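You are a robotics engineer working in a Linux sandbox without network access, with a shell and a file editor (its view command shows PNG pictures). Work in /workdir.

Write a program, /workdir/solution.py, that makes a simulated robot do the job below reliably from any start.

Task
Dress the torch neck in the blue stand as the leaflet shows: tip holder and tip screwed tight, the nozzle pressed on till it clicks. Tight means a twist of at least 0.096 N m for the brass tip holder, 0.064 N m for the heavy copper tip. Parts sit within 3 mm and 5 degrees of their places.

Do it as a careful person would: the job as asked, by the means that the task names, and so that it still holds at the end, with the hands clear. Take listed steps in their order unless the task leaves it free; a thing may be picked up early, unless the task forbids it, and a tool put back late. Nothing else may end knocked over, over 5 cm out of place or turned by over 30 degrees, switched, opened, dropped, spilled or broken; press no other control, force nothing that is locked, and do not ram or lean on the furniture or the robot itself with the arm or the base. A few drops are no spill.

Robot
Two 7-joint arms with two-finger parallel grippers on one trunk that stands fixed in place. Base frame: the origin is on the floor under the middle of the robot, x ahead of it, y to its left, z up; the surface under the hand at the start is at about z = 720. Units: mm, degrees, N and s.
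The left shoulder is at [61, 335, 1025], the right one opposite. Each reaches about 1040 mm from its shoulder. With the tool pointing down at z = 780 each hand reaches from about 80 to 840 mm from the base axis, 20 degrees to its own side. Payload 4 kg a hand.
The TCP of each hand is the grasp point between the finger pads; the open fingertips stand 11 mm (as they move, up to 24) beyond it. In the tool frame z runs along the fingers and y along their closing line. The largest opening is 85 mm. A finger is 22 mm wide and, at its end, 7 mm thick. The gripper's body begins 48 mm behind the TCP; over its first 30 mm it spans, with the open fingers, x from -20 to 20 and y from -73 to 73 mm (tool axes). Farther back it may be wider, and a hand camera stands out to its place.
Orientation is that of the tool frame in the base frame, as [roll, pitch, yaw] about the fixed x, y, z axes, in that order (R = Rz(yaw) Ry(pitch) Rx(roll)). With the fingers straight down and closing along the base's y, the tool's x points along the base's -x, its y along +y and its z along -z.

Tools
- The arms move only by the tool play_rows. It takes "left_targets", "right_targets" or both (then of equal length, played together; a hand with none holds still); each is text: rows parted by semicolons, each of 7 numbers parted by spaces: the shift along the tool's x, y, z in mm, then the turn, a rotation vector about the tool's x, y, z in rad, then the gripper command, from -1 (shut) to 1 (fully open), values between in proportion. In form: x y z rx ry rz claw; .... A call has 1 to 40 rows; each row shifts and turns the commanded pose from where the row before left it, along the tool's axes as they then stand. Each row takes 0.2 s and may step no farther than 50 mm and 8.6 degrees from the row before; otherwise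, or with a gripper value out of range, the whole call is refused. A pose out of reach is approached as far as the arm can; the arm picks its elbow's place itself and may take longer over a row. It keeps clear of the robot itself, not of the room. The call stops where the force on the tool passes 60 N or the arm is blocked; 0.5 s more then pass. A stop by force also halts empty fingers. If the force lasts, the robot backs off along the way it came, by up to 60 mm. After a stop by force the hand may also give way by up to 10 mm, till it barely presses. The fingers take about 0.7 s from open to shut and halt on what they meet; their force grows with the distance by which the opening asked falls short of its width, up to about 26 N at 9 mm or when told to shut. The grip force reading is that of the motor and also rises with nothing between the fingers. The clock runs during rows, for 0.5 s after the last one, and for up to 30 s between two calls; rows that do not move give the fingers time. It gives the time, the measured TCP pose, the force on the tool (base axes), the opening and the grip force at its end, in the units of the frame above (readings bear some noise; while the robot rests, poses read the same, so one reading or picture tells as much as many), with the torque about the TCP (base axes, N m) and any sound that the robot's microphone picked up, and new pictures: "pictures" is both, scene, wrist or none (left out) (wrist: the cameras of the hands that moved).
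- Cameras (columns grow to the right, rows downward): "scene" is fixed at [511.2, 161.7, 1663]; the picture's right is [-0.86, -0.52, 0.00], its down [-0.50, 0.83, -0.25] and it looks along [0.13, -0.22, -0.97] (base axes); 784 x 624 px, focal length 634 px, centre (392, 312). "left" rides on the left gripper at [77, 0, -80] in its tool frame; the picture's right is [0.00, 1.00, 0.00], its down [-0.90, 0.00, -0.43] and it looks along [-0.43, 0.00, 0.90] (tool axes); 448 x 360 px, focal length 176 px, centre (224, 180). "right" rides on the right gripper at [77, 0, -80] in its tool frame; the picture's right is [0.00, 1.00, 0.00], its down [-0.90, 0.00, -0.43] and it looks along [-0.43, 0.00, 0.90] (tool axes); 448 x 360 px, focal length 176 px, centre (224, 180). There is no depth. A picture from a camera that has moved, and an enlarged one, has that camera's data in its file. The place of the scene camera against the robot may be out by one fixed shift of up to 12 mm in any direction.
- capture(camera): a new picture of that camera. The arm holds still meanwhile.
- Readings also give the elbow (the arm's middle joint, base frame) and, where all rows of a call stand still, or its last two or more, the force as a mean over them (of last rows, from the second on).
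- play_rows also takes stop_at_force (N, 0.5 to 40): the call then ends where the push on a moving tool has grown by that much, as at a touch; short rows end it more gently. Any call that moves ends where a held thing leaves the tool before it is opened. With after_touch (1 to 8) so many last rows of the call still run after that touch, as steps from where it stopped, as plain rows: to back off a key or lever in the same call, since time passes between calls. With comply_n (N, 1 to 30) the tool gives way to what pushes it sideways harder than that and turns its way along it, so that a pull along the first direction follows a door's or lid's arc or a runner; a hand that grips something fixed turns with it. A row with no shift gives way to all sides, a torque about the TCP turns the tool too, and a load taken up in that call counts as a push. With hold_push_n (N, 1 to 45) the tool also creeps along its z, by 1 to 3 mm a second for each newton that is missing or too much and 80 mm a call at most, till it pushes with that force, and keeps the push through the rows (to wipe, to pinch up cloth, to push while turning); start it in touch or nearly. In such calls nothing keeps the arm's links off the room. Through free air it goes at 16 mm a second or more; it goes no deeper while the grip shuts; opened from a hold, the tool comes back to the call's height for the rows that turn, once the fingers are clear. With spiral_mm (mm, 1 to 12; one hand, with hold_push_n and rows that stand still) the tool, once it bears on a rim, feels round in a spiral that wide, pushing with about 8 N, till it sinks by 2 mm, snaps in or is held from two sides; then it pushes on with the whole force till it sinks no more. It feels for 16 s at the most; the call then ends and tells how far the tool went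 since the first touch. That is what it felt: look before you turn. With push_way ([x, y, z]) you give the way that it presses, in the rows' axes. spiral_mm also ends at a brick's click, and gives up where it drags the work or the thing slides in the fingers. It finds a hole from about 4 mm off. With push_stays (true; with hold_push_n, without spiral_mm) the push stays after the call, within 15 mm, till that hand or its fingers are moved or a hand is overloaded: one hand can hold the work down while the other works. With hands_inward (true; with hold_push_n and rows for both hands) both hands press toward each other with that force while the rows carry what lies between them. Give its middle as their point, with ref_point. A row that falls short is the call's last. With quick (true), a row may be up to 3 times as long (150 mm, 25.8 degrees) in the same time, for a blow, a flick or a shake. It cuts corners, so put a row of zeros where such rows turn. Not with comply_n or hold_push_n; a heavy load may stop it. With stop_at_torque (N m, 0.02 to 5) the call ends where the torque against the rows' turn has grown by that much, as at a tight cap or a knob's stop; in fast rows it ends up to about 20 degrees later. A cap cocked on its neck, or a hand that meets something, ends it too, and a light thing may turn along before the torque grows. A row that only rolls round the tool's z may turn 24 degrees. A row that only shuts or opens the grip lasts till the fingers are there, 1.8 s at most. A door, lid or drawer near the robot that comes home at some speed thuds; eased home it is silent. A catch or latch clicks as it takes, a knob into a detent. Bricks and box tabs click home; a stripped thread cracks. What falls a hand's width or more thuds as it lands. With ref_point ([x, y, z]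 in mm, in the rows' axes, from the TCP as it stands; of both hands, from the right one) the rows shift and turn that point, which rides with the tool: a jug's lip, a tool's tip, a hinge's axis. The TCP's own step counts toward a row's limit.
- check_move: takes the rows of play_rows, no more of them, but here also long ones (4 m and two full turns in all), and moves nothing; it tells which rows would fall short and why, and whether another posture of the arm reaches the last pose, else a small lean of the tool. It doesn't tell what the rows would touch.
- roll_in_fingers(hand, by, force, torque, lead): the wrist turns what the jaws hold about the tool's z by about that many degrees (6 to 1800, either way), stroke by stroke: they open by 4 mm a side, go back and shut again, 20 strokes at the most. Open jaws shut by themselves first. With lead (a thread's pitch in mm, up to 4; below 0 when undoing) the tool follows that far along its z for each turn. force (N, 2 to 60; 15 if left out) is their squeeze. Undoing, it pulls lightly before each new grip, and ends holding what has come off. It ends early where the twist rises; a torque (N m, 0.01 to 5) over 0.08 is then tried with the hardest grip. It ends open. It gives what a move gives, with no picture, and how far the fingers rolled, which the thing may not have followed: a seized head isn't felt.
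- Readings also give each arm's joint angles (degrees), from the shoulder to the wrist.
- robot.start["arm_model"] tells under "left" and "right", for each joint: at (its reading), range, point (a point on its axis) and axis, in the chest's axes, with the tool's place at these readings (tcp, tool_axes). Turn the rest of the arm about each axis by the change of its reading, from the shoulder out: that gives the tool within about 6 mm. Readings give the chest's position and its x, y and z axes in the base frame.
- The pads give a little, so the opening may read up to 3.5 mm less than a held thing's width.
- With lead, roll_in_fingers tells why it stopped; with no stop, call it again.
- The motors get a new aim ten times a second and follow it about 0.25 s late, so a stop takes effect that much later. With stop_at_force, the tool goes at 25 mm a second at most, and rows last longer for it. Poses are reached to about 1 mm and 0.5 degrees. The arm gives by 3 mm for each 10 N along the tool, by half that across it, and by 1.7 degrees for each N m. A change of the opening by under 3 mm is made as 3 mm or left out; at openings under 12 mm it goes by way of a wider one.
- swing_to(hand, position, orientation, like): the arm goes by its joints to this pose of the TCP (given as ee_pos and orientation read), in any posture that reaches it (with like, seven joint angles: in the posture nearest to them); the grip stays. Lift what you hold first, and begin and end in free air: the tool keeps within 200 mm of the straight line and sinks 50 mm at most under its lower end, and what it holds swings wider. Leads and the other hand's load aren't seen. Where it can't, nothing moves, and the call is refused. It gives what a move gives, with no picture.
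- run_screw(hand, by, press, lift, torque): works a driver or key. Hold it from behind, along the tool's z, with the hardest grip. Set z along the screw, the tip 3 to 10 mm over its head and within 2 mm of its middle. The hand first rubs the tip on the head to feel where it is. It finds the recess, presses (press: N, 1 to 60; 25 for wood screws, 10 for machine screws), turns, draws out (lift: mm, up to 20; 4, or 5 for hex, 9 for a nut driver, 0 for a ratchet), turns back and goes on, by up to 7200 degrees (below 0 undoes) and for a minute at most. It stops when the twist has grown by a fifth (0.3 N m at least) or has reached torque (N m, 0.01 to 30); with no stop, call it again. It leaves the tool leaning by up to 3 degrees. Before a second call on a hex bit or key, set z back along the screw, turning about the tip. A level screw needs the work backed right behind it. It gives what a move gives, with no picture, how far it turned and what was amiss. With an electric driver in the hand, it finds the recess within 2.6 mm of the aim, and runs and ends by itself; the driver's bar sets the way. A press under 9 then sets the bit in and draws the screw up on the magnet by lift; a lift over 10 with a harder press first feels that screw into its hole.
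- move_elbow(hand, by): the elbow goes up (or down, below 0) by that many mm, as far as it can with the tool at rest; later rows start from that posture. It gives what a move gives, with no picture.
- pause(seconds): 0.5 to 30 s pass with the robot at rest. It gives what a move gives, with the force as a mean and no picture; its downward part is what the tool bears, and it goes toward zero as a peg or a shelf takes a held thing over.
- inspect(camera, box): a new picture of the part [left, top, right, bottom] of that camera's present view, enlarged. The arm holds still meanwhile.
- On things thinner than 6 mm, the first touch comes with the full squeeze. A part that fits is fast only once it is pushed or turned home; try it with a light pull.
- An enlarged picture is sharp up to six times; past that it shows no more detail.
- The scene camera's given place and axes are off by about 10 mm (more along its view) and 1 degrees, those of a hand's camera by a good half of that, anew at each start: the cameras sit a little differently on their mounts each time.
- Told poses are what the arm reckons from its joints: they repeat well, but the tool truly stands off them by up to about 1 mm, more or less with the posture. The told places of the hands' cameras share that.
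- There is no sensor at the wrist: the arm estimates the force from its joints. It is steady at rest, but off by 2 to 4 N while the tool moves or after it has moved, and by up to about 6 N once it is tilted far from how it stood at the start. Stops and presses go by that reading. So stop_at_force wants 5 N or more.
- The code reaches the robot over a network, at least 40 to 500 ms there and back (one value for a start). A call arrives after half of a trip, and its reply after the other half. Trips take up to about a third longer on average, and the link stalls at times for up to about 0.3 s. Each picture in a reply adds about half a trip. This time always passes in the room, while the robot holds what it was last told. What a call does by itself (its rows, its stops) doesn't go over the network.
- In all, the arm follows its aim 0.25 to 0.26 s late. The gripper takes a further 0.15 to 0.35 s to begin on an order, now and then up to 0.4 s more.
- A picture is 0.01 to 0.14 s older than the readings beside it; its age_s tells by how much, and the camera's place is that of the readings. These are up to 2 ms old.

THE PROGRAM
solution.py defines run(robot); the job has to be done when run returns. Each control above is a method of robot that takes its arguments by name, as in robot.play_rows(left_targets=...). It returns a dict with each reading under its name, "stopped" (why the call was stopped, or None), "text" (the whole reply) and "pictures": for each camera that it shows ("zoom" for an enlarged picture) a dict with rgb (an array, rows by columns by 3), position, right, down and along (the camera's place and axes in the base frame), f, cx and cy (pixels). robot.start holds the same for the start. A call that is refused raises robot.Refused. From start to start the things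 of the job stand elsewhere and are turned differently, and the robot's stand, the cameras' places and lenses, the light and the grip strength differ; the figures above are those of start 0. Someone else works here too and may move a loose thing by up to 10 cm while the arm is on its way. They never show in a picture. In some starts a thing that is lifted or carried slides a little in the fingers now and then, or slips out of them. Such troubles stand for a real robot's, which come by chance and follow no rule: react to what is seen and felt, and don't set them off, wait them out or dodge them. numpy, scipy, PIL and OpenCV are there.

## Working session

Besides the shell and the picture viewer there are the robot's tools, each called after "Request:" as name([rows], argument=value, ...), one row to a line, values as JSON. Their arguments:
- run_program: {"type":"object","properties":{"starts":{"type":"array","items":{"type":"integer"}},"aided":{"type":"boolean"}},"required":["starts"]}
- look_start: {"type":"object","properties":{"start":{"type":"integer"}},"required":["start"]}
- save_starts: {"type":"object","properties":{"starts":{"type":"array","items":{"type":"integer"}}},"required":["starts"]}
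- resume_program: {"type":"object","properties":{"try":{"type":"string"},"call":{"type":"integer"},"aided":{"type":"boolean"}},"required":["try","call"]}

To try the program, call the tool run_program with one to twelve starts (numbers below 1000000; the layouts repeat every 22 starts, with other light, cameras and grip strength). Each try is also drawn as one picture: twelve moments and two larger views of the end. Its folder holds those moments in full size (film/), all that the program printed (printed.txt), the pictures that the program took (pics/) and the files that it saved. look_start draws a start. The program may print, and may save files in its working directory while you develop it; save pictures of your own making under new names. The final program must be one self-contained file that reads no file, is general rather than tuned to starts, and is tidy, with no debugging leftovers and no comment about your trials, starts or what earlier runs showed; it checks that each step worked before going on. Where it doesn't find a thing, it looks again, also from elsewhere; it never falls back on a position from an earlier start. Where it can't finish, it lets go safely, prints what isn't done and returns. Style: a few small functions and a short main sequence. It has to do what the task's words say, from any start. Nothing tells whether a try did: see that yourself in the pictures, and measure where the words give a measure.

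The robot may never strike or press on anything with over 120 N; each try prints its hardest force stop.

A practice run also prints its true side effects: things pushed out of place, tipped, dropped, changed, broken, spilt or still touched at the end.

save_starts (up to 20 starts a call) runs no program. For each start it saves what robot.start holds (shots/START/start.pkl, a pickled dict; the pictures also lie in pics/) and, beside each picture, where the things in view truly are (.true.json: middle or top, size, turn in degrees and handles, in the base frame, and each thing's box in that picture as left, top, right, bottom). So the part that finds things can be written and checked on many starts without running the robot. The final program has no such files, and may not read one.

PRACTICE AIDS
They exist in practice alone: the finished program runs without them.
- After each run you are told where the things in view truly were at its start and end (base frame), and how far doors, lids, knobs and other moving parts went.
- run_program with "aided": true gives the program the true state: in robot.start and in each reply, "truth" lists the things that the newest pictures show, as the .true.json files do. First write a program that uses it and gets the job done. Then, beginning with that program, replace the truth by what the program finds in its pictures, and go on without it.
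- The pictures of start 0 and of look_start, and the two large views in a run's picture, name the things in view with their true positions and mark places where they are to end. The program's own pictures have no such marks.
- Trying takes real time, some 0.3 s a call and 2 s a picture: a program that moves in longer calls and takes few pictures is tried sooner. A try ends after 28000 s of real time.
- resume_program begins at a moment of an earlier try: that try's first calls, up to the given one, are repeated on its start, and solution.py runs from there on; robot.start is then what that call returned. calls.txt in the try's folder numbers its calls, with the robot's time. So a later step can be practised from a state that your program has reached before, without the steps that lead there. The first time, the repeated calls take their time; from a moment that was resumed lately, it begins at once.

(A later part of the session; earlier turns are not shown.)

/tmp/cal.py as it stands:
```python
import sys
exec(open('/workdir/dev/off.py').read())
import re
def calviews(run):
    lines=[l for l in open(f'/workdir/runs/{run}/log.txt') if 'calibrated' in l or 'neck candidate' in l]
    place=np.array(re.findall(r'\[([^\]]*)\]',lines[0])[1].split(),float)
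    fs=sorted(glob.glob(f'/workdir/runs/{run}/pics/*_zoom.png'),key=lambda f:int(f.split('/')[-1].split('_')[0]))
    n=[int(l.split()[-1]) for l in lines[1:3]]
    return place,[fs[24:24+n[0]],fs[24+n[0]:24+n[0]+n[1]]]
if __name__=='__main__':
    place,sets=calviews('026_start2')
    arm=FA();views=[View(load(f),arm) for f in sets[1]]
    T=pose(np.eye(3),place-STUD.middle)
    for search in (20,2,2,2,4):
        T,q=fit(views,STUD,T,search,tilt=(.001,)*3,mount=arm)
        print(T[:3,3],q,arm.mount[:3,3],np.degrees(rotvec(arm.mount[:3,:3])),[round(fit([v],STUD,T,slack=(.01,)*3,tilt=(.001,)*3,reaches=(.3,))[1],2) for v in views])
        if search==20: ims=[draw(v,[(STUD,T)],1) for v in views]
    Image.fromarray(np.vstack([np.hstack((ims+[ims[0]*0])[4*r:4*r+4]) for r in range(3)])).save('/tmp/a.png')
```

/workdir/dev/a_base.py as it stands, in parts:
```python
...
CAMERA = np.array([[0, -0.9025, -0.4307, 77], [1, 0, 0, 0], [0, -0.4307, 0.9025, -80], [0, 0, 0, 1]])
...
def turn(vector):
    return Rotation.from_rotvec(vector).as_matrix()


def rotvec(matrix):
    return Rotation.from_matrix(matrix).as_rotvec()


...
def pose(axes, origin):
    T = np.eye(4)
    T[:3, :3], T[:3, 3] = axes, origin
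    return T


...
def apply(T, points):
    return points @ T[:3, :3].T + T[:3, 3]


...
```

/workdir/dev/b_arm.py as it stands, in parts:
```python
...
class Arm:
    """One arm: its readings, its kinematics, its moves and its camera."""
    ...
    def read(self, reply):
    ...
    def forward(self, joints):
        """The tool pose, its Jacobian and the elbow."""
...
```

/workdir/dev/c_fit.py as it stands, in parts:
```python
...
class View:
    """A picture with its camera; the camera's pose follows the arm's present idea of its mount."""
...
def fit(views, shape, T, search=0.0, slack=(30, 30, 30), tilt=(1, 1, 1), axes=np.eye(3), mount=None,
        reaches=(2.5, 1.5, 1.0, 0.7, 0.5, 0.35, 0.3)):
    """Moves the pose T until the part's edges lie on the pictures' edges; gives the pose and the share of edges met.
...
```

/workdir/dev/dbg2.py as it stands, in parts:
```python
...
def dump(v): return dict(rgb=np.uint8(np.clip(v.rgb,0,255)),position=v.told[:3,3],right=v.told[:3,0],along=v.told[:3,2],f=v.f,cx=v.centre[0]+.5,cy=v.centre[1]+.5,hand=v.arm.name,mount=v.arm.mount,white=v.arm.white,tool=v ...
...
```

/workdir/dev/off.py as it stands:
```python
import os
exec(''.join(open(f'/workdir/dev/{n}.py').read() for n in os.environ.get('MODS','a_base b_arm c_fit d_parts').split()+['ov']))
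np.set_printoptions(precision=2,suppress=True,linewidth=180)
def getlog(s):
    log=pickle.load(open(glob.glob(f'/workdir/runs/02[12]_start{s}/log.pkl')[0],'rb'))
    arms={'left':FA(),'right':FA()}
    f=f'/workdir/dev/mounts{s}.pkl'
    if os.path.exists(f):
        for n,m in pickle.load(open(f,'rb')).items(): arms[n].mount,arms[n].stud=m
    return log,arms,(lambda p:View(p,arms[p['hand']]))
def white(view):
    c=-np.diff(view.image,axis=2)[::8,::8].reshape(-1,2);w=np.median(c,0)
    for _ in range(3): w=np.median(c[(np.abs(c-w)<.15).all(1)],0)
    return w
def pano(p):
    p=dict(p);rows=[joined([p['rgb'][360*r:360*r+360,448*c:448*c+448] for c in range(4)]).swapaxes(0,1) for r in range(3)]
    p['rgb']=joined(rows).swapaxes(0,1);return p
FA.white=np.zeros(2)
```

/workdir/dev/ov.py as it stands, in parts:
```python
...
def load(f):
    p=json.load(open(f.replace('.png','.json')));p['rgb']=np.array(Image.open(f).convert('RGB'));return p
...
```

```bash
cd /workdir; sed -n 1,50p runs/026_start2/trace.txt | cut -c1-200 | sed -n 22,50p; cat dev/t4.py | head -40
```

```text
66 swing_to right 122.2 [662.6, -4.9, 926.9] [-173.1, -34.3, 26.9] F [-1.1, -2.7, 0.1] w 85.2 J [22.4, 37.2, -3.4, 87.7, -16.7, 22.0, 18.2] [297.0, -238.1, 1360.0] 
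67 swing_to right 124.7 [690.8, -13.1, 936.9] [-154.9, -30.0, 30.2] F [-0.4, -2.0, -2.0] w 85.2 J [7.9, 47.3, -10.2, 68.2, -33.8, 49.3, 42.4] [365.9, -292.9, 1310.9] 
70 swing_to right 130.8 [668.4, 22.5, 937.3] [-179.3, -12.8, 31.2] F [-2.8, -1.2, 0.0] w 85.2 J [25.9, 51.2, -9.9, 48.8, 7.5, 67.8, -2.0] [356.8, -192.1, 1290.0] 
71 swing_to right 134.3 [647.7, 59.4, 936.7] [154.9, -30.1, 30.4] F [-0.8, -2.2, -0.3] w 85.2 J [42.0, 47.0, -10.1, 68.9, 51.5, 55.2, -51.5] [291.9, -127.9, 1313.0] 
74 swing_to right 140.0 [563.8, -170.7, 968.5] [161.9, -10.3, 12.3] F [-1.2, -1.9, 1.2] w 85.2 J [24.9, 30.2, -6.6, 84.6, 26.5, 64.0, -31.5] [253.9, -245.9, 1389.0] 
75 swing_to right 143.1 [479.9, -400.1, 1000.6] [179.9, -0.2, 0.1] F [-3.6, -1.4, 0.5] w 85.2 J [-12.6, 18.4, -4.0, 93.0, 1.4, 68.5, 8.4] [188.0, -364.1, 1424.0] 
76 swing_to left 145.8 [590.5, 224.3, 959.9] [-179.4, -2.5, -12.8] F [-0.9, -0.2, -1.6] w 85.2 J [8.1, 33.7, -5.7, 76.3, 4.0, 67.7, -1.5] [290.8, 303.0, 1375.2] 
77 swing_to left 148.7 [700.7, 49.0, 919.3] [-179.8, -4.8, -24.0] F [0.0, 1.3, -0.8] w 85.2 J [22.0, 59.1, -6.5, 33.8, 5.9, 82.6, -1.6] [395.9, 199.9, 1242.1] 
80 swing_to left 153.1 [627.9, 82.1, 920.2] [179.8, -5.1, -24.0] F [-0.7, 1.6, -0.3] w 85.2 J [19.7, 44.6, -7.6, 63.7, 5.6, 67.0, -2.9] [340.0, 236.1, 1324.9] 
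83 swing_to left 157.5 [660.8, 144.2, 952.5] [179.7, -5.0, -24.0] F [0.5, 0.8, -0.4] w 85.2 J [13.2, 44.9, -7.9, 57.1, 5.0, 73.4, 4.3] [349.9, 267.9, 1324.1] 
86 swing_to left 161.9 [684.9, 56.1, 1008.3] [179.8, -4.9, -23.9] F [-1.6, 0.5, -0.1] w 85.2 J [22.1, 55.5, -6.4, 24.9, 5.2, 94.7, -1.0] [383.0, 203.9, 1263.0] 
89 swing_to left 170.8 [664.8, 142.1, 923.7] [-175.0, -0.1, -114.0] F [-0.9, 0.0, -1.0] w 85.2 J [12.9, 46.6, -8.6, 59.1, 6.0, 69.7, 93.5] [359.1, 267.0, 1314.2] 
92 swing_to left 176.3 [700.2, 49.0, 923.4] [-175.0, -0.1, -113.9] F [-0.4, -0.2, -0.6] w 85.2 J [21.5, 58.7, -7.7, 34.0, 6.6, 82.5, 88.1] [396.0, 203.1, 1244.0] 
95 swing_to left 183.9 [700.4, 49.2, 923.4] [179.9, -5.2, -24.3] F [-0.8, 0.4, -0.3] w 85.2 J [22.0, 58.3, -5.5, 34.7, 4.7, 81.9, -0.9] [393.1, 201.2, 1247.1] 
96 swing_to left 190.2 [700.6, 49.1, 923.2] [174.9, -0.1, 65.8] F [-0.9, -0.2, 0.1] w 85.2 J [22.8, 58.4, -3.2, 34.3, 2.9, 82.2, -90.4] [392.0, 196.0, 1246.0] 
99 swing_to left 196.3 [683.2, 71.7, 930.5] [171.4, -14.5, 7.9] F [-0.2, 0.4, -0.7] w 85.2 J [19.3, 43.5, -6.0, 66.1, 5.0, 53.8, -32.3] [334.9, 239.1, 1330.0] 
100 swing_to left 201.1 [665.6, 94.4, 938.5] [-164.8, -24.4, -56.5] F [-0.7, 0.0, -1.1] w 85.2 J [16.0, 34.1, -7.2, 87.5, 6.0, 30.2, 27.7] [288.2, 269.9, 1373.2] 
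101 swing_to left 205.2 [648.6, 117.3, 945.8] [-140.1, -0.2, -114.1] F [-2.5, 1.2, 0.4] w 85.2 J [8.6, 28.8, -12.8, 104.4, 13.2, 7.9, 84.0] [259.9, 305.1, 1393.9] 
104 swing_to left 211.6 [645.9, 95.3, 940.2] [-149.5, -27.1, -76.4] F [-1.7, 2.3, -0.7] w 85.2 J [15.0, 29.4, -7.8, 104.1, 11.9, 7.0, 37.1] [260.0, 282.0, 1391.8] 
105 swing_to left 215.2 [643.3, 74.4, 919.3] [179.9, -40.1, -24.0] F [-0.6, 0.9, -0.4] w 85.2 J [20.7, 31.7, -3.7, 104.6, 19.7, 3.8, -18.3] [269.1, 257.1, 1383.0] 
108 swing_to left 280.7 [653.4, 47.2, 929.0] [-169.4, -26.7, -28.6] F [-2.2, 0.9, -1.3] w 85.2 J [26.2, 37.0, -7.6, 84.2, 28.6, 36.0, -25.1] [289.0, 223.1, 1362.1] 
109 swing_to left 283.3 [662.2, 19.8, 937.9] [-155.2, -19.9, -24.3] F [-0.9, 1.5, 0.0] w 85.2 J [36.5, 47.6, -7.6, 62.7, 39.5, 64.2, -37.1] [312.9, 149.8, 1309.0] 
112 swing_to left 288.3 [679.4, 58.5, 938.3] [179.7, -7.4, -24.5] F [0.0, -0.4, 0.2] w 85.2 J [20.5, 51.0, -7.7, 47.6, 6.0, 74.2, -1.8] [367.9, 221.0, 1290.0] 
113 swing_to left 291.1 [696.9, 96.7, 937.9] [154.9, -19.9, -24.3] F [-2.3, 1.1, 0.1] w 85.2 J [2.8, 48.4, -9.1, 61.4, -26.1, 61.7, 31.3] [373.9, 320.0, 1305.0] 
116 swing_to left 299.6 [716.3, 327.1, 921.1] [179.8, -15.0, -4.4] F [-1.0, 1.0, -0.6] w 85.2 J [-2.9, 42.7, -4.5, 68.9, 2.1, 53.6, 3.3] [343.8, 350.1, 1335.0] 
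121 play_rows left 305.4 [632.0, 368.8, 920.3] [179.8, -15.1, -4.5] F [-0.9, 0.0, 0.3] w 85.2 J [-9.4, 32.5, -6.1, 88.6, 1.0, 44.1, 8.5] [280.9, 372.1, 1379.9] 
126 play_rows left 312.0 [565.4, 302.4, 920.9] [179.9, -15.1, -4.6] F [0.4, 0.4, 0.1] w 85.2 J [-1.0, 24.6, -5.1, 102.3, 2.7, 38.2, -0.6] [235.2, 339.1, 1407.9] 
131 play_rows left 317.7 [608.3, 218.7, 919.7] [179.9, -14.8, -4.5] F [-1.0, 2.5, -0.3] w 85.2 J [10.5, 30.8, -2.9, 91.4, 5.2, 43.2, -11.6] [273.0, 296.0, 1385.9] 
136 play_rows left 323.5 [701.1, 233.4, 919.9] [179.7, -14.8, -4.5] F [-0.7, 0.9, -0.8] w 85.2 J [7.1, 41.7, -3.3, 70.9, 4.0, 52.8, -6.9] [338.0, 300.9, 1338.9] 
def run(robot):
    robot,L,R=setup(robot)
    L.white=R.white=np.zeros(2)
    def see(n='nozzle',h=45,half=50):
        L.look(S['left']+Z*h,half)
        return [(t['centre'],t['tilt']) for t in robot.truth if t['name'].endswith(n)]
    R.grip(50);R.move(shifted(R.aim,Z*70))
    robot.pause(seconds=4);robot.capture(camera='scene');c=np.array([t['centre'] for t in robot.truth if t['name'].endswith('nozzle')][0]);print(c)
    views=[]
    R.swing(frame(c+[-30,0,150],-Z,X))
    for d in ([-30,0,80],[-30,-50,80],[10,0,100]):
        R.move(frame(c+d,-Z,X));views.append(R.look(c,55))
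    sh=SHAPES['nozzle']
    f=matches(views,sh,ANY,POSES['nozzle'],block((-6,6),(-6,6),(-3,3),2)+c)
    T,q=best_fit(views,sh,[t for _,t in f[:6]])
    print(T.round(2),q)
    d=T[:3,2]
    G=frame(apply(T,Z*42),-Z+d*d[2],d);G=G@pose(np.eye(3),-Z*13)
    R.swing(shifted(G,Z*150));R.grip(42);R.move(G@pose(np.eye(3),-Z*40));R.settle(G);R.grip(0);st('grip',R);print(extra(R.follow(line(R.aim,shifted(G,Z*200),30))));st('up',R)
    held=np.linalg.inv(G)@T
    v=R.look(apply(R.pose@held,Z*42),60)
    T,q=fit([v],SHAPES['nozzle'],R.pose@held,search=2,slack=(2,2,2),tilt=(.1,.1,.1));held=np.linalg.inv(R.pose)@T;print(held.round(2)[:3,2:].T,q)
    Q=frame(S['right']+heading(40)*1.0,Z,-heading(40));P=Q@np.linalg.inv(held)
    R.swing(shifted(P,Z*130));R.settle(shifted(P,Z*88));st('over',R)
    R.look(S['right']+Z*90,70);print(see(h=90))
    print(R.feel(shifted(P,Z*26),6,3),round(R.pose[2,3]-P[2,3],1),R.force,extra(robot.last),see())
    for k in range(40):
        r=R.follow([shifted(R.aim,-Z*1.5)]);print(round(R.aim[2,3]-P[2,3],1),round(R.pose[2,3]-P[2,3],1),R.force,extra(r),r.get('sound'),end=';')
        if k==0: f0=R.force
        if R.force[2]-f0[2]>24:break
    print(r.keys())
    print(see())
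    r=R.grip(42);R.move(shifted(R.aim,-R.aim[:3,2]*60));print(see())
    print(robot.n)
```

```bash
cd /workdir; cat > /tmp/cal4.py <<'E'
exec(open('/tmp/cal.py').read().split("if __name__")[0])
from scipy.optimize import least_squares
class RB: pass
data={}
for s in (0,1,2,3,5,6,8,9,10):
    run=f'026_start{s}'
    place,sets=calviews(run)
    tr=[]
    for l in open(f'/workdir/runs/{run}/trace.txt'):
        g=re.findall(r'\[([^\]]*)\]',l)
        if len(g)>=4 and 'REFUSED' not in l: tr.append((l.split()[2],*[np.array(eval('['+x+']'),float) for x in g[:4]]))
    for name,fs in zip(('right','left'),sets):
        arm=FA();views=[View(load(f),arm) for f in fs]
        T=pose(np.eye(3),place-STUD.middle)
        for search in (20,2): T,q=fit(views,STUD,T,search,tilt=(.001,)*3,mount=arm)
        obs=[]
        for v in views:
            T1,q1=fit([v],STUD,T,2,slack=(3,3,3),tilt=(.001,)*3)
            ray=apply(np.linalg.inv(v.camera),T1[:3,3]+STUD.middle)
            tool=v.told@np.linalg.inv(CAMERA)
            t=min((t for t in tr if t[0]==name),key=lambda t:np.linalg.norm(t[1]-tool[:3,3])+100*np.linalg.norm(Rotation.from_euler('xyz',t[2],degrees=True).as_matrix()-tool[:3,:3]))
            obs.append((v.told,ray[:2]/ray[2],np.radians(t[4])))
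        data[s,name]=(obs,T[:3,3]+STUD.middle,arm.mount,q)
pickle.dump(data,open('/tmp/caldata.pkl','wb'))
E
python3 /tmp/cal4.py
cat > /tmp/cal5.py <<'E'
exec(open('/tmp/cal.py').read().split("if __name__")[0])
from scipy.optimize import least_squares
class RB: pass
data=pickle.load(open('/tmp/caldata.pkl','rb'))
for (s,name),(obs,P,mount,q) in data.items():
    rb=RB();rb.start=pickle.load(open(f'/workdir/shots/{s}/start.pkl','rb'));arm=Arm(rb,name)
    Js=[arm.forward(o[2]) for o in obs]
    old=pickle.load(open(f'/workdir/dev/mounts{s}.pkl','rb')).get(name)
    def res(x,sj,sf):
        M=pose(turn(x[3:6]),x[:3]);out=[]
        for (told,ray,j),(Tf,J,_) in zip(obs,Js):
            d=J@x[9:16];R=turn(d[3:]);C=pose(R,Tf[:3,3]+300*d[:3]-R@Tf[:3,3])
            l=apply(np.linalg.inv(C@told@M),x[6:9]);out.append((l[:2]/l[2]*(1+x[16])-ray)*l[2]/0.1)
        return np.r_[np.concatenate(out),x[:3]/7,x[3:6]/.012,x[9:16]/sj,x[16]/sf]
    print(s,name,round(q,2),'old',old and (old[0][:3,3],np.degrees(rotvec(old[0][:3,:3]))))
    for sj,sf in ((1e-6,1e-6),(1e-6,.02),(.002,1e-6)):
        x=least_squares(res,np.r_[mount[:3,3],rotvec(mount[:3,:3]),P,np.zeros(8)],args=(sj,sf),x_scale='jac').x
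        print('    ',round(.1*np.sqrt(np.mean(res(x,sj,sf)[:2*len(obs)]**2)),2),x[:3],np.degrees(x[3:6]),np.degrees(x[9:16]),round(x[16],3))
E
python3 /tmp/cal5.py
```

```text
0 right 0.78 old (array([ 0.03, -4.06, -2.94]), array([-0.28, -0.13, -0.01]))
     0.21 [-0.08 -4.35 -3.58] [-0.38 -0.13  0.21] [-0.  0. -0.  0.  0.  0. -0.] -0.0
     0.21 [-0.08 -4.4  -3.43] [-0.39 -0.13  0.21] [-0.  0. -0.  0.  0.  0. -0.] -0.001
     0.08 [ 0.65 -4.42 -3.43] [-0.38 -0.3   0.04] [-0.    0.09 -0.07  0.07  0.1  -0.02 -0.01] -0.0
0 left 0.81 old (array([2.05, 0.59, 2.55]), array([-0.68,  0.18, -0.02]))
     0.14 [ 2.27 -0.03  2.43] [-0.84  0.07 -0.08] [ 0. -0.  0. -0. -0.  0.  0.] 0.0
     0.14 [2.28 0.15 1.76] [-0.79  0.07 -0.08] [-0. -0.  0. -0. -0.  0.  0.] 0.004
     0.07 [2.72 0.03 2.52] [-0.8  -0.03 -0.19] [-0.   -0.01 -0.03  0.01 -0.07  0.    0.  ] 0.0
1 right 0.88 old (array([ 4.96, -1.27,  9.43]), array([ 0.26,  0.11, -0.17]))
     0.09 [ 4.58 -1.53  9.55] [ 0.18  0.16 -0.14] [ 0. -0.  0.  0.  0.  0.  0.] -0.0
     0.08 [ 4.53 -2.21 11.81] [-0.01  0.18 -0.14] [-0. -0. -0.  0.  0.  0.  0.] -0.013
     0.09 [ 4.64 -1.53  9.58] [ 0.19  0.15 -0.16] [ 0.   -0.04  0.01  0.01  0.01  0.    0.  ] -0.0
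1 left 0.87 old (array([-3.5 , -2.94, -4.97]), array([-0.22, -0.59, -0.04]))
     0.11 [-3.71 -3.97 -5.02] [-0.44 -0.51 -0.07] [ 0. -0. -0. -0.  0. -0.  0.] -0.0
     0.11 [-3.71 -4.44 -2.9 ] [-0.56 -0.51 -0.06] [ 0. -0. -0. -0.  0. -0.  0.] -0.011
     0.09 [-3.93 -4.37 -4.82] [-0.51 -0.45 -0.05] [ 0.    0.01 -0.    0.04  0.01 -0.07  0.01] 0.0
2 right 0.89 old (array([-2.9 ,  2.15, -6.63]), array([-0.4 ,  0.25, -0.11]))
     0.1 [-2.39  2.02 -6.55] [-0.41  0.16 -0.2 ] [ 0. -0. -0. -0.  0. -0.  0.] 0.0
     0.09 [-2.36  2.49 -8.39] [-0.29  0.15 -0.2 ] [-0. -0.  0. -0.  0. -0.  0.] 0.009
     0.07 [-2.47  2.31 -6.58] [-0.34  0.18 -0.18] [ 0.   -0.04  0.   -0.09 -0.01  0.04  0.01] -0.0
2 left 0.64 old (array([ 3.01, -1.66, -8.22]), array([ 0.67,  0.69, -0.01]))
     0.36 [ 2.76 -1.16 -8.28] [0.76 0.7  0.3 ] [ 0.  0.  0.  0. -0.  0.  0.] 0.0
     0.36 [ 2.77 -0.86 -9.41] [0.83 0.69 0.3 ] [-0.  0.  0.  0. -0.  0.  0.] 0.006
     0.09 [ 3.91 -0.76 -8.48] [0.87 0.45 0.01] [ 0.    0.02  0.18  0.03 -0.14  0.07 -0.  ] 0.0
3 right 0.9 old (array([ 0.54, -1.96,  6.65]), array([-0.04, -0.28, -0.02]))
     0.07 [ 0.87 -2.12  6.46] [-0.08 -0.4   0.18] [ 0.  0.  0.  0. -0.  0. -0.] 0.0
     0.07 [ 0.85 -2.03  6.11] [-0.05 -0.4   0.18] [-0.  0.  0.  0. -0.  0. -0.] 0.002
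     0.05 [ 0.74 -2.31  6.47] [-0.13 -0.37  0.18] [ 0.   -0.01  0.01  0.05 -0.02 -0.01 -0.01] 0.0
3 left 0.84 old (array([-6.89, -4.18, -1.56]), array([-0.11,  0.31,  0.24]))
     0.15 [-6.93 -4.16 -1.44] [-0.09  0.34  0.35] [ 0.  0. -0.  0.  0.  0.  0.] 0.0
     0.14 [-7.01 -3.58 -3.55] [0.06 0.36 0.34] [-0.  0. -0.  0.  0.  0.  0.] 0.011
     0.09 [-7.01 -3.87 -1.61] [-0.06  0.34  0.38] [-0.   -0.02 -0.1  -0.04  0.03  0.1   0.01] 0.0
5 right 0.9 old (array([3.33, 4.9 , 8.51]), array([ 0.43, -0.24,  0.16]))
     0.09 [2.85 6.36 8.85] [ 0.8  -0.15  0.16] [ 0.  0.  0.  0. -0.  0. -0.] -0.0
     0.09 [ 2.84  6.03 10.2 ] [ 0.73 -0.14  0.17] [ 0.  0.  0.  0. -0.  0. -0.] -0.007
     0.08 [2.98 6.42 8.79] [ 0.8  -0.18  0.13] [-0.    0.03  0.05 -0.02 -0.01  0.03 -0.01] -0.0
5 left 0.87 old (array([0.77, 1.24, 8.13]), array([ 0.74,  0.13, -0.04]))
     0.1 [0.36 0.75 8.14] [0.59 0.2  0.01] [-0.  0. -0.  0.  0.  0. -0.] -0.0
     0.1 [0.37 0.56 8.76] [0.54 0.2  0.01] [ 0.  0. -0.  0.  0.  0. -0.] -0.004
     0.09 [0.23 0.74 8.07] [0.58 0.23 0.05] [-0.    0.05  0.03 -0.    0.03 -0.   -0.01] -0.0
6 right 0.85 old (array([-4.14, -2.59, -3.81]), array([ 0.1 ,  0.52, -0.23]))
     0.13 [-4.35 -2.65 -3.55] [ 0.08  0.57 -0.15] [0. 0. 0. 0. 0. 0. 0.] -0.0
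     0.13 [-4.32 -3.1  -1.96] [-0.03  0.57 -0.15] [-0.  0.  0.  0.  0.  0.  0.] -0.008
     0.1 [-4.22 -2.02 -3.74] [ 0.18  0.54 -0.13] [-0.   -0.06  0.01 -0.11  0.04  0.15  0.01] -0.0
6 left 0.75 old (array([  3.92,   1.17, -10.53]), array([ 0.09,  0.14, -0.1 ]))
     0.18 [ 4.03  0.3  -9.32] [-0.05  0.09 -0.  ] [ 0. -0.  0. -0. -0. -0.  0.] -0.0
     0.17 [ 3.92 -0.95 -4.6 ] [-0.37  0.13  0.  ] [-0. -0.  0. -0. -0. -0.  0.] -0.024
     0.09 [ 4.49  0.08 -9.14] [-0.06  0.01 -0.11] [-0.    0.01  0.05  0.05 -0.07 -0.07 -0.  ] -0.0
8 right 0.91 old (array([ 3.15, -5.48,  8.54]), array([ 0.05, -0.65, -0.68]))
     0.08 [ 2.98 -5.72  8.34] [ 0.02 -0.59 -0.66] [ 0. -0.  0. -0. -0. -0.  0.] 0.0
     0.08 [ 2.96 -5.51  7.35] [ 0.07 -0.58 -0.66] [ 0. -0.  0. -0. -0. -0.  0.] 0.005
     0.08 [ 2.95 -5.72  8.33] [ 0.02 -0.58 -0.64] [-0.    0.01  0.01 -0.01 -0.01 -0.    0.01] 0.0
8 left 0.86 old (array([-2.8 , -1.04, -8.45]), array([-0.02,  0.85,  0.13]))
     0.1 [-2.42 -1.71 -8.85] [-0.21  0.78  0.05] [-0. -0. -0. -0.  0. -0. -0.] -0.0
     0.08 [-2.21 -3.08 -3.29] [-0.56  0.74  0.08] [-0. -0. -0. -0.  0. -0. -0.] -0.028
     0.07 [-2.72 -2.19 -8.73] [-0.29  0.85  0.12] [-0.    0.01  0.04  0.05  0.03 -0.08 -0.01] -0.0
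9 right 0.87 old (array([0.74, 1.41, 9.27]), array([-0.07,  0.11, -0.15]))
     0.08 [0.91 1.01 9.01] [-0.2   0.07 -0.08] [ 0.  0. -0.  0. -0.  0.  0.] -0.0
     0.08 [0.97 0.83 9.61] [-0.26  0.05 -0.08] [-0.  0. -0.  0. -0.  0.  0.] -0.004
     0.07 [0.82 1.06 8.94] [-0.2   0.09 -0.05] [ 0.    0.06 -0.03 -0.02 -0.02  0.    0.  ] -0.0
9 left 0.89 old (array([ 5.14, -0.09, -6.39]), array([ 0.68,  0.47, -0.65]))
     0.08 [ 5.24  0.29 -6.94] [ 0.76  0.5  -0.62] [ 0. -0.  0.  0.  0.  0. -0.] -0.0
     0.08 [ 5.28 -0.17 -5.53] [ 0.65  0.49 -0.61] [ 0. -0.  0.  0.  0.  0. -0.] -0.008
     0.06 [ 5.14  0.32 -7.01] [ 0.77  0.52 -0.57] [-0.   -0.02  0.07  0.01  0.03 -0.01 -0.02] -0.0
10 right 0.9 old (array([ 5.47, -1.68, 10.54]), array([-0.5 ,  0.13, -0.3 ]))
     0.09 [ 5.25 -1.25 10.38] [-0.41  0.19 -0.22] [-0.  0. -0.  0.  0.  0.  0.] 0.0
     0.08 [ 5.18 -0.86  8.72] [-0.3   0.21 -0.22] [-0.  0.  0.  0.  0.  0.  0.] 0.009
     0.04 [ 5.45 -1.07 10.24] [-0.4   0.13 -0.26] [-0.    0.    0.05 -0.01  0.02  0.07  0.  ] 0.0
10 left 0.84 old (array([ 3.38, -3.85, -8.59]), array([-0.33,  0.31,  0.68]))
     0.1 [ 3.33 -3.93 -8.37] [-0.36  0.32  0.68] [-0.  0. -0.  0. -0.  0.  0.] 0.0
     0.1 [ 3.27 -3.59 -9.8 ] [-0.27  0.33  0.67] [ 0.  0. -0.  0. -0. -0.  0.] 0.007
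     0.07 [ 3.44 -4.14 -8.23] [-0.41  0.3   0.63] [ 0.    0.04 -0.07  0.03 -0.03 -0.02  0.01] 0.0
```

```bash
cd /workdir; awk '$1>=346 && $1<=365' runs/026_start2/trace.txt | cut -c1-220; awk '$1>=420 && $1<=430' runs/026_start2/trace.txt | cut -c1-220; python3 -c "
import pickle;m=pickle.load(open('shots/2/start.pkl','rb'))['arm_model']['left'];print(m['range'])"; cat /tmp/plan.py | head -60
```

```text
346 play_rows left 595.9 [726.2, 284.2, 760.9] [-179.9, 5.2, -39.4] F [-1.3, -1.4, -0.8] w 20.1 J [3.8, 69.6, -4.7, 39.7, 7.7, 75.3, 31.6] [454.1, 309.1, 1171.9] 
347 play_rows left 598.0 [725.7, 284.2, 791.4] [-179.9, 5.2, -39.4] F [-0.8, -0.3, -2.3] w 20.1 J [3.8, 67.5, -4.8, 38.8, 7.6, 78.2, 31.8] [447.8, 309.1, 1187.0] 
348 play_rows left 599.9 [725.7, 284.8, 922.1] [-179.9, 5.2, -39.4] F [-0.8, -0.5, -1.6] w 20.1 J [4.3, 63.6, -4.7, 23.3, 7.1, 97.5, 33.5] [436.1, 307.0, 1213.0] 
349 swing_to left 604.5 [733.6, 176.1, 932.0] [177.7, -0.7, 22.6] F [-1.0, 0.9, -0.3] w 20.1 J [11.0, 60.8, -5.3, 27.4, 3.2, 90.0, -36.0] [421.2, 265.2, 1230.1] 
350 swing_to left 609.0 [741.0, 67.0, 941.9] [173.4, 8.1, 85.2] F [-0.5, -0.4, -0.4] w 20.1 J [17.6, 62.0, -4.2, 23.9, -2.5, 85.7, -105.0] [414.9, 222.9, 1223.1] 
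353 play_rows left 612.9 [627.9, 67.7, 925.6] [173.3, 8.1, 85.1] F [-2.0, 0.4, -1.1] w 20.1 J [19.5, 42.3, -4.7, 67.7, -2.8, 61.2, -107.1] [328.1, 241.0, 1335.9] 
358 play_rows left 621.6 [682.3, 54.9, 891.6] [179.1, 8.3, 179.8] F [-1.1, 0.4, 0.2] w 20.1 J [49.9, 74.4, 95.1, 52.8, -80.2, 95.0, -175.1] [331.0, 26.2, 1131.9] 
359 play_rows left 623.7 [681.8, 55.2, 904.5] [179.1, 8.2, 179.9] F [0.4, 0.8, -0.1] w 20.1 J [48.9, 77.8, 106.3, 51.5, -90.0, 102.0, -175.5] [341.1, 28.0, 1108.0] 
360 swing_to left 626.3 [659.7, 72.1, 921.8] [-177.7, -1.2, 165.5] F [0.1, 0.7, -1.1] w 20.1 J [41.0, 65.3, 73.7, 42.8, -63.6, 99.4, -165.6] [357.0, 85.1, 1194.9] 
361 swing_to left 628.7 [637.6, 88.9, 922.8] [-170.4, -4.5, 138.9] F [0.0, 0.0, -2.0] w 20.1 J [31.8, 60.2, 46.2, 39.3, -43.9, 99.5, -144.3] [375.9, 143.0, 1230.0] 
362 swing_to left 631.3 [615.4, 105.7, 922.3] [-167.9, 1.8, 103.0] F [-0.9, -0.6, -1.1] w 20.1 J [24.9, 53.8, 20.0, 46.4, -22.6, 92.3, -112.8] [371.9, 191.9, 1270.9] 
363 swing_to left 634.1 [592.7, 122.3, 920.8] [-179.9, 5.3, 60.6] F [-0.3, 1.2, -2.1] w 20.1 J [14.5, 42.4, -7.6, 67.9, -0.1, 70.9, -80.7] [335.9, 264.1, 1336.0] 
364 play_rows left 641.5 [592.2, 122.4, 755.7] [-179.9, 5.3, 60.6] F [-1.1, 0.9, 0.9] w 20.1 J [15.2, 54.4, -6.0, 77.1, -0.4, 49.8, -79.1] [391.0, 246.1, 1270.0] 
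365 play_rows left 645.0 [593.0, 121.8, 749.2] [-179.9, 5.3, 60.6] F [-1.1, -0.3, 0.2] w 20.1 J [15.2, 55.1, -5.9, 77.0, -0.5, 49.1, -78.9] [393.8, 245.0, 1266.0] stopped in row 13 (left hand): the force on the tool chan
420 play_rows left 747.1 [636.1, 85.2, 931.7] [174.9, 5.8, 70.3] F [-0.9, 1.2, 0.5] w 19.5 J [17.5, 44.8, -5.5, 61.2, -1.9, 68.8, -91.1] [343.9, 246.2, 1324.0] 
425 play_rows left 755.9 [689.7, 56.0, 887.5] [179.5, 7.1, 178.2] F [-0.3, 1.0, -0.4] w 19.5 J [47.5, 72.8, 89.2, 49.3, -76.3, 93.4, -175.3] [341.0, 40.0, 1143.0] 
426 play_rows left 757.0 [689.8, 57.4, 872.2] [179.5, 7.1, 178.3] F [-0.7, 1.9, -0.8] w 19.5 J [47.9, 74.3, 89.8, 50.9, -77.8, 92.6, -174.3] [341.2, 36.1, 1133.0] 
427 play_rows left 761.8 [690.3, 56.8, 855.7] [179.5, 7.0, 178.3] F [-0.2, 1.9, -0.5] w 19.5 J [48.2, 75.4, 88.7, 51.9, -77.9, 90.9, -173.9] [340.9, 33.1, 1124.9] stopped in row 19 (left hand): the force on the tool chan
428 play_rows left 762.9 [690.6, 57.3, 860.4] [179.5, 7.1, 178.3] F [0.5, 0.6, 0.8] w 19.5 J [48.1, 74.9, 88.8, 51.6, -77.6, 91.2, -174.0] [341.1, 33.9, 1128.0] 
429 play_rows left 764.0 [691.6, 57.2, 860.4] [179.5, 7.1, 179.7] F [-1.0, 0.6, -1.2] w 19.5 J [47.9, 77.6, 95.5, 51.1, -83.7, 94.8, -175.4] [345.1, 32.1, 1109.2] 
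430 play_rows left 766.5 [691.4, 56.5, 855.5] [179.5, 7.0, 179.7] F [-1.8, 0.0, 0.2] w 19.5 J [48.1, 77.9, 95.0, 51.4, -83.6, 94.3, -175.2] [345.0, 31.0, 1107.1] stopped in row 8 (left hand): the force on the tool change
[[-175.0, 175.0], [-126.0, 126.0], [-175.0, 175.0], [2.0, 145.0], [-175.0, 175.0], [-117.0, 117.0], [-175.0, 175.0]]
import os;os.environ['OMP_NUM_THREADS']='1';os.environ['MODS']='a_base b_arm c_fit d_parts e_obst f_plan'
exec(open('/workdir/dev/off.py').read())
poses=pickle.load(open('/workdir/dev/poses.pkl','rb'))
class RB: pass
def one(s):
    log,arms,V=getlog(s);rb=RB();rb.start=pickle.load(open(f'/workdir/shots/{s}/start.pkl','rb'))
    A={n:Arm(rb,n) for n in ('left','right')};o=''
    for k,part in enumerate(PARTS):
        out,t,c=log['close'][part.name];T=poses[s][part.name];arm=A['left' if k<3 else 'right']
        f=f'/tmp/rel{s}{part.name}.npy'
        if not os.path.exists(f): np.save(f,relief([V(x[1]) for x in out]))
        t0=time.time();tree=obstacles(np.load(f),part.shape,T);stud=arms['left'].stud;stud=stud[:3,3] if stud.ndim==2 else stud
        b=choose_grasp(arm,part,T,tree,stud+Z*part.perch,[32,32,32,53,53,83][k]+20-part.perch)
        if not b: o+=f'{s} {part.name} none\n';continue
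        cost,_,G,end,w,direct=b;H=np.linalg.inv(G)@end
        o+=f'{s} {part.name:9s} cost {cost:.2f} crowd {crowding(tree,G,w+6):.2f} lean {angle(G[:3,2],-Z):.0f} slant {np.degrees(np.arctan2(H[0,2],-H[2,2])):.0f} mid {apply(H,Z*np.mean(part.zone))[[0,2]].round()} {"" if direct else "INDIRECT"} {time.time()-t0:.0f}s\n'
    return o
from multiprocessing import Pool
with Pool(2) as p: print(''.join(p.map(one,[int(a) for a in sys.argv[1:]] or range(8),1)))
```

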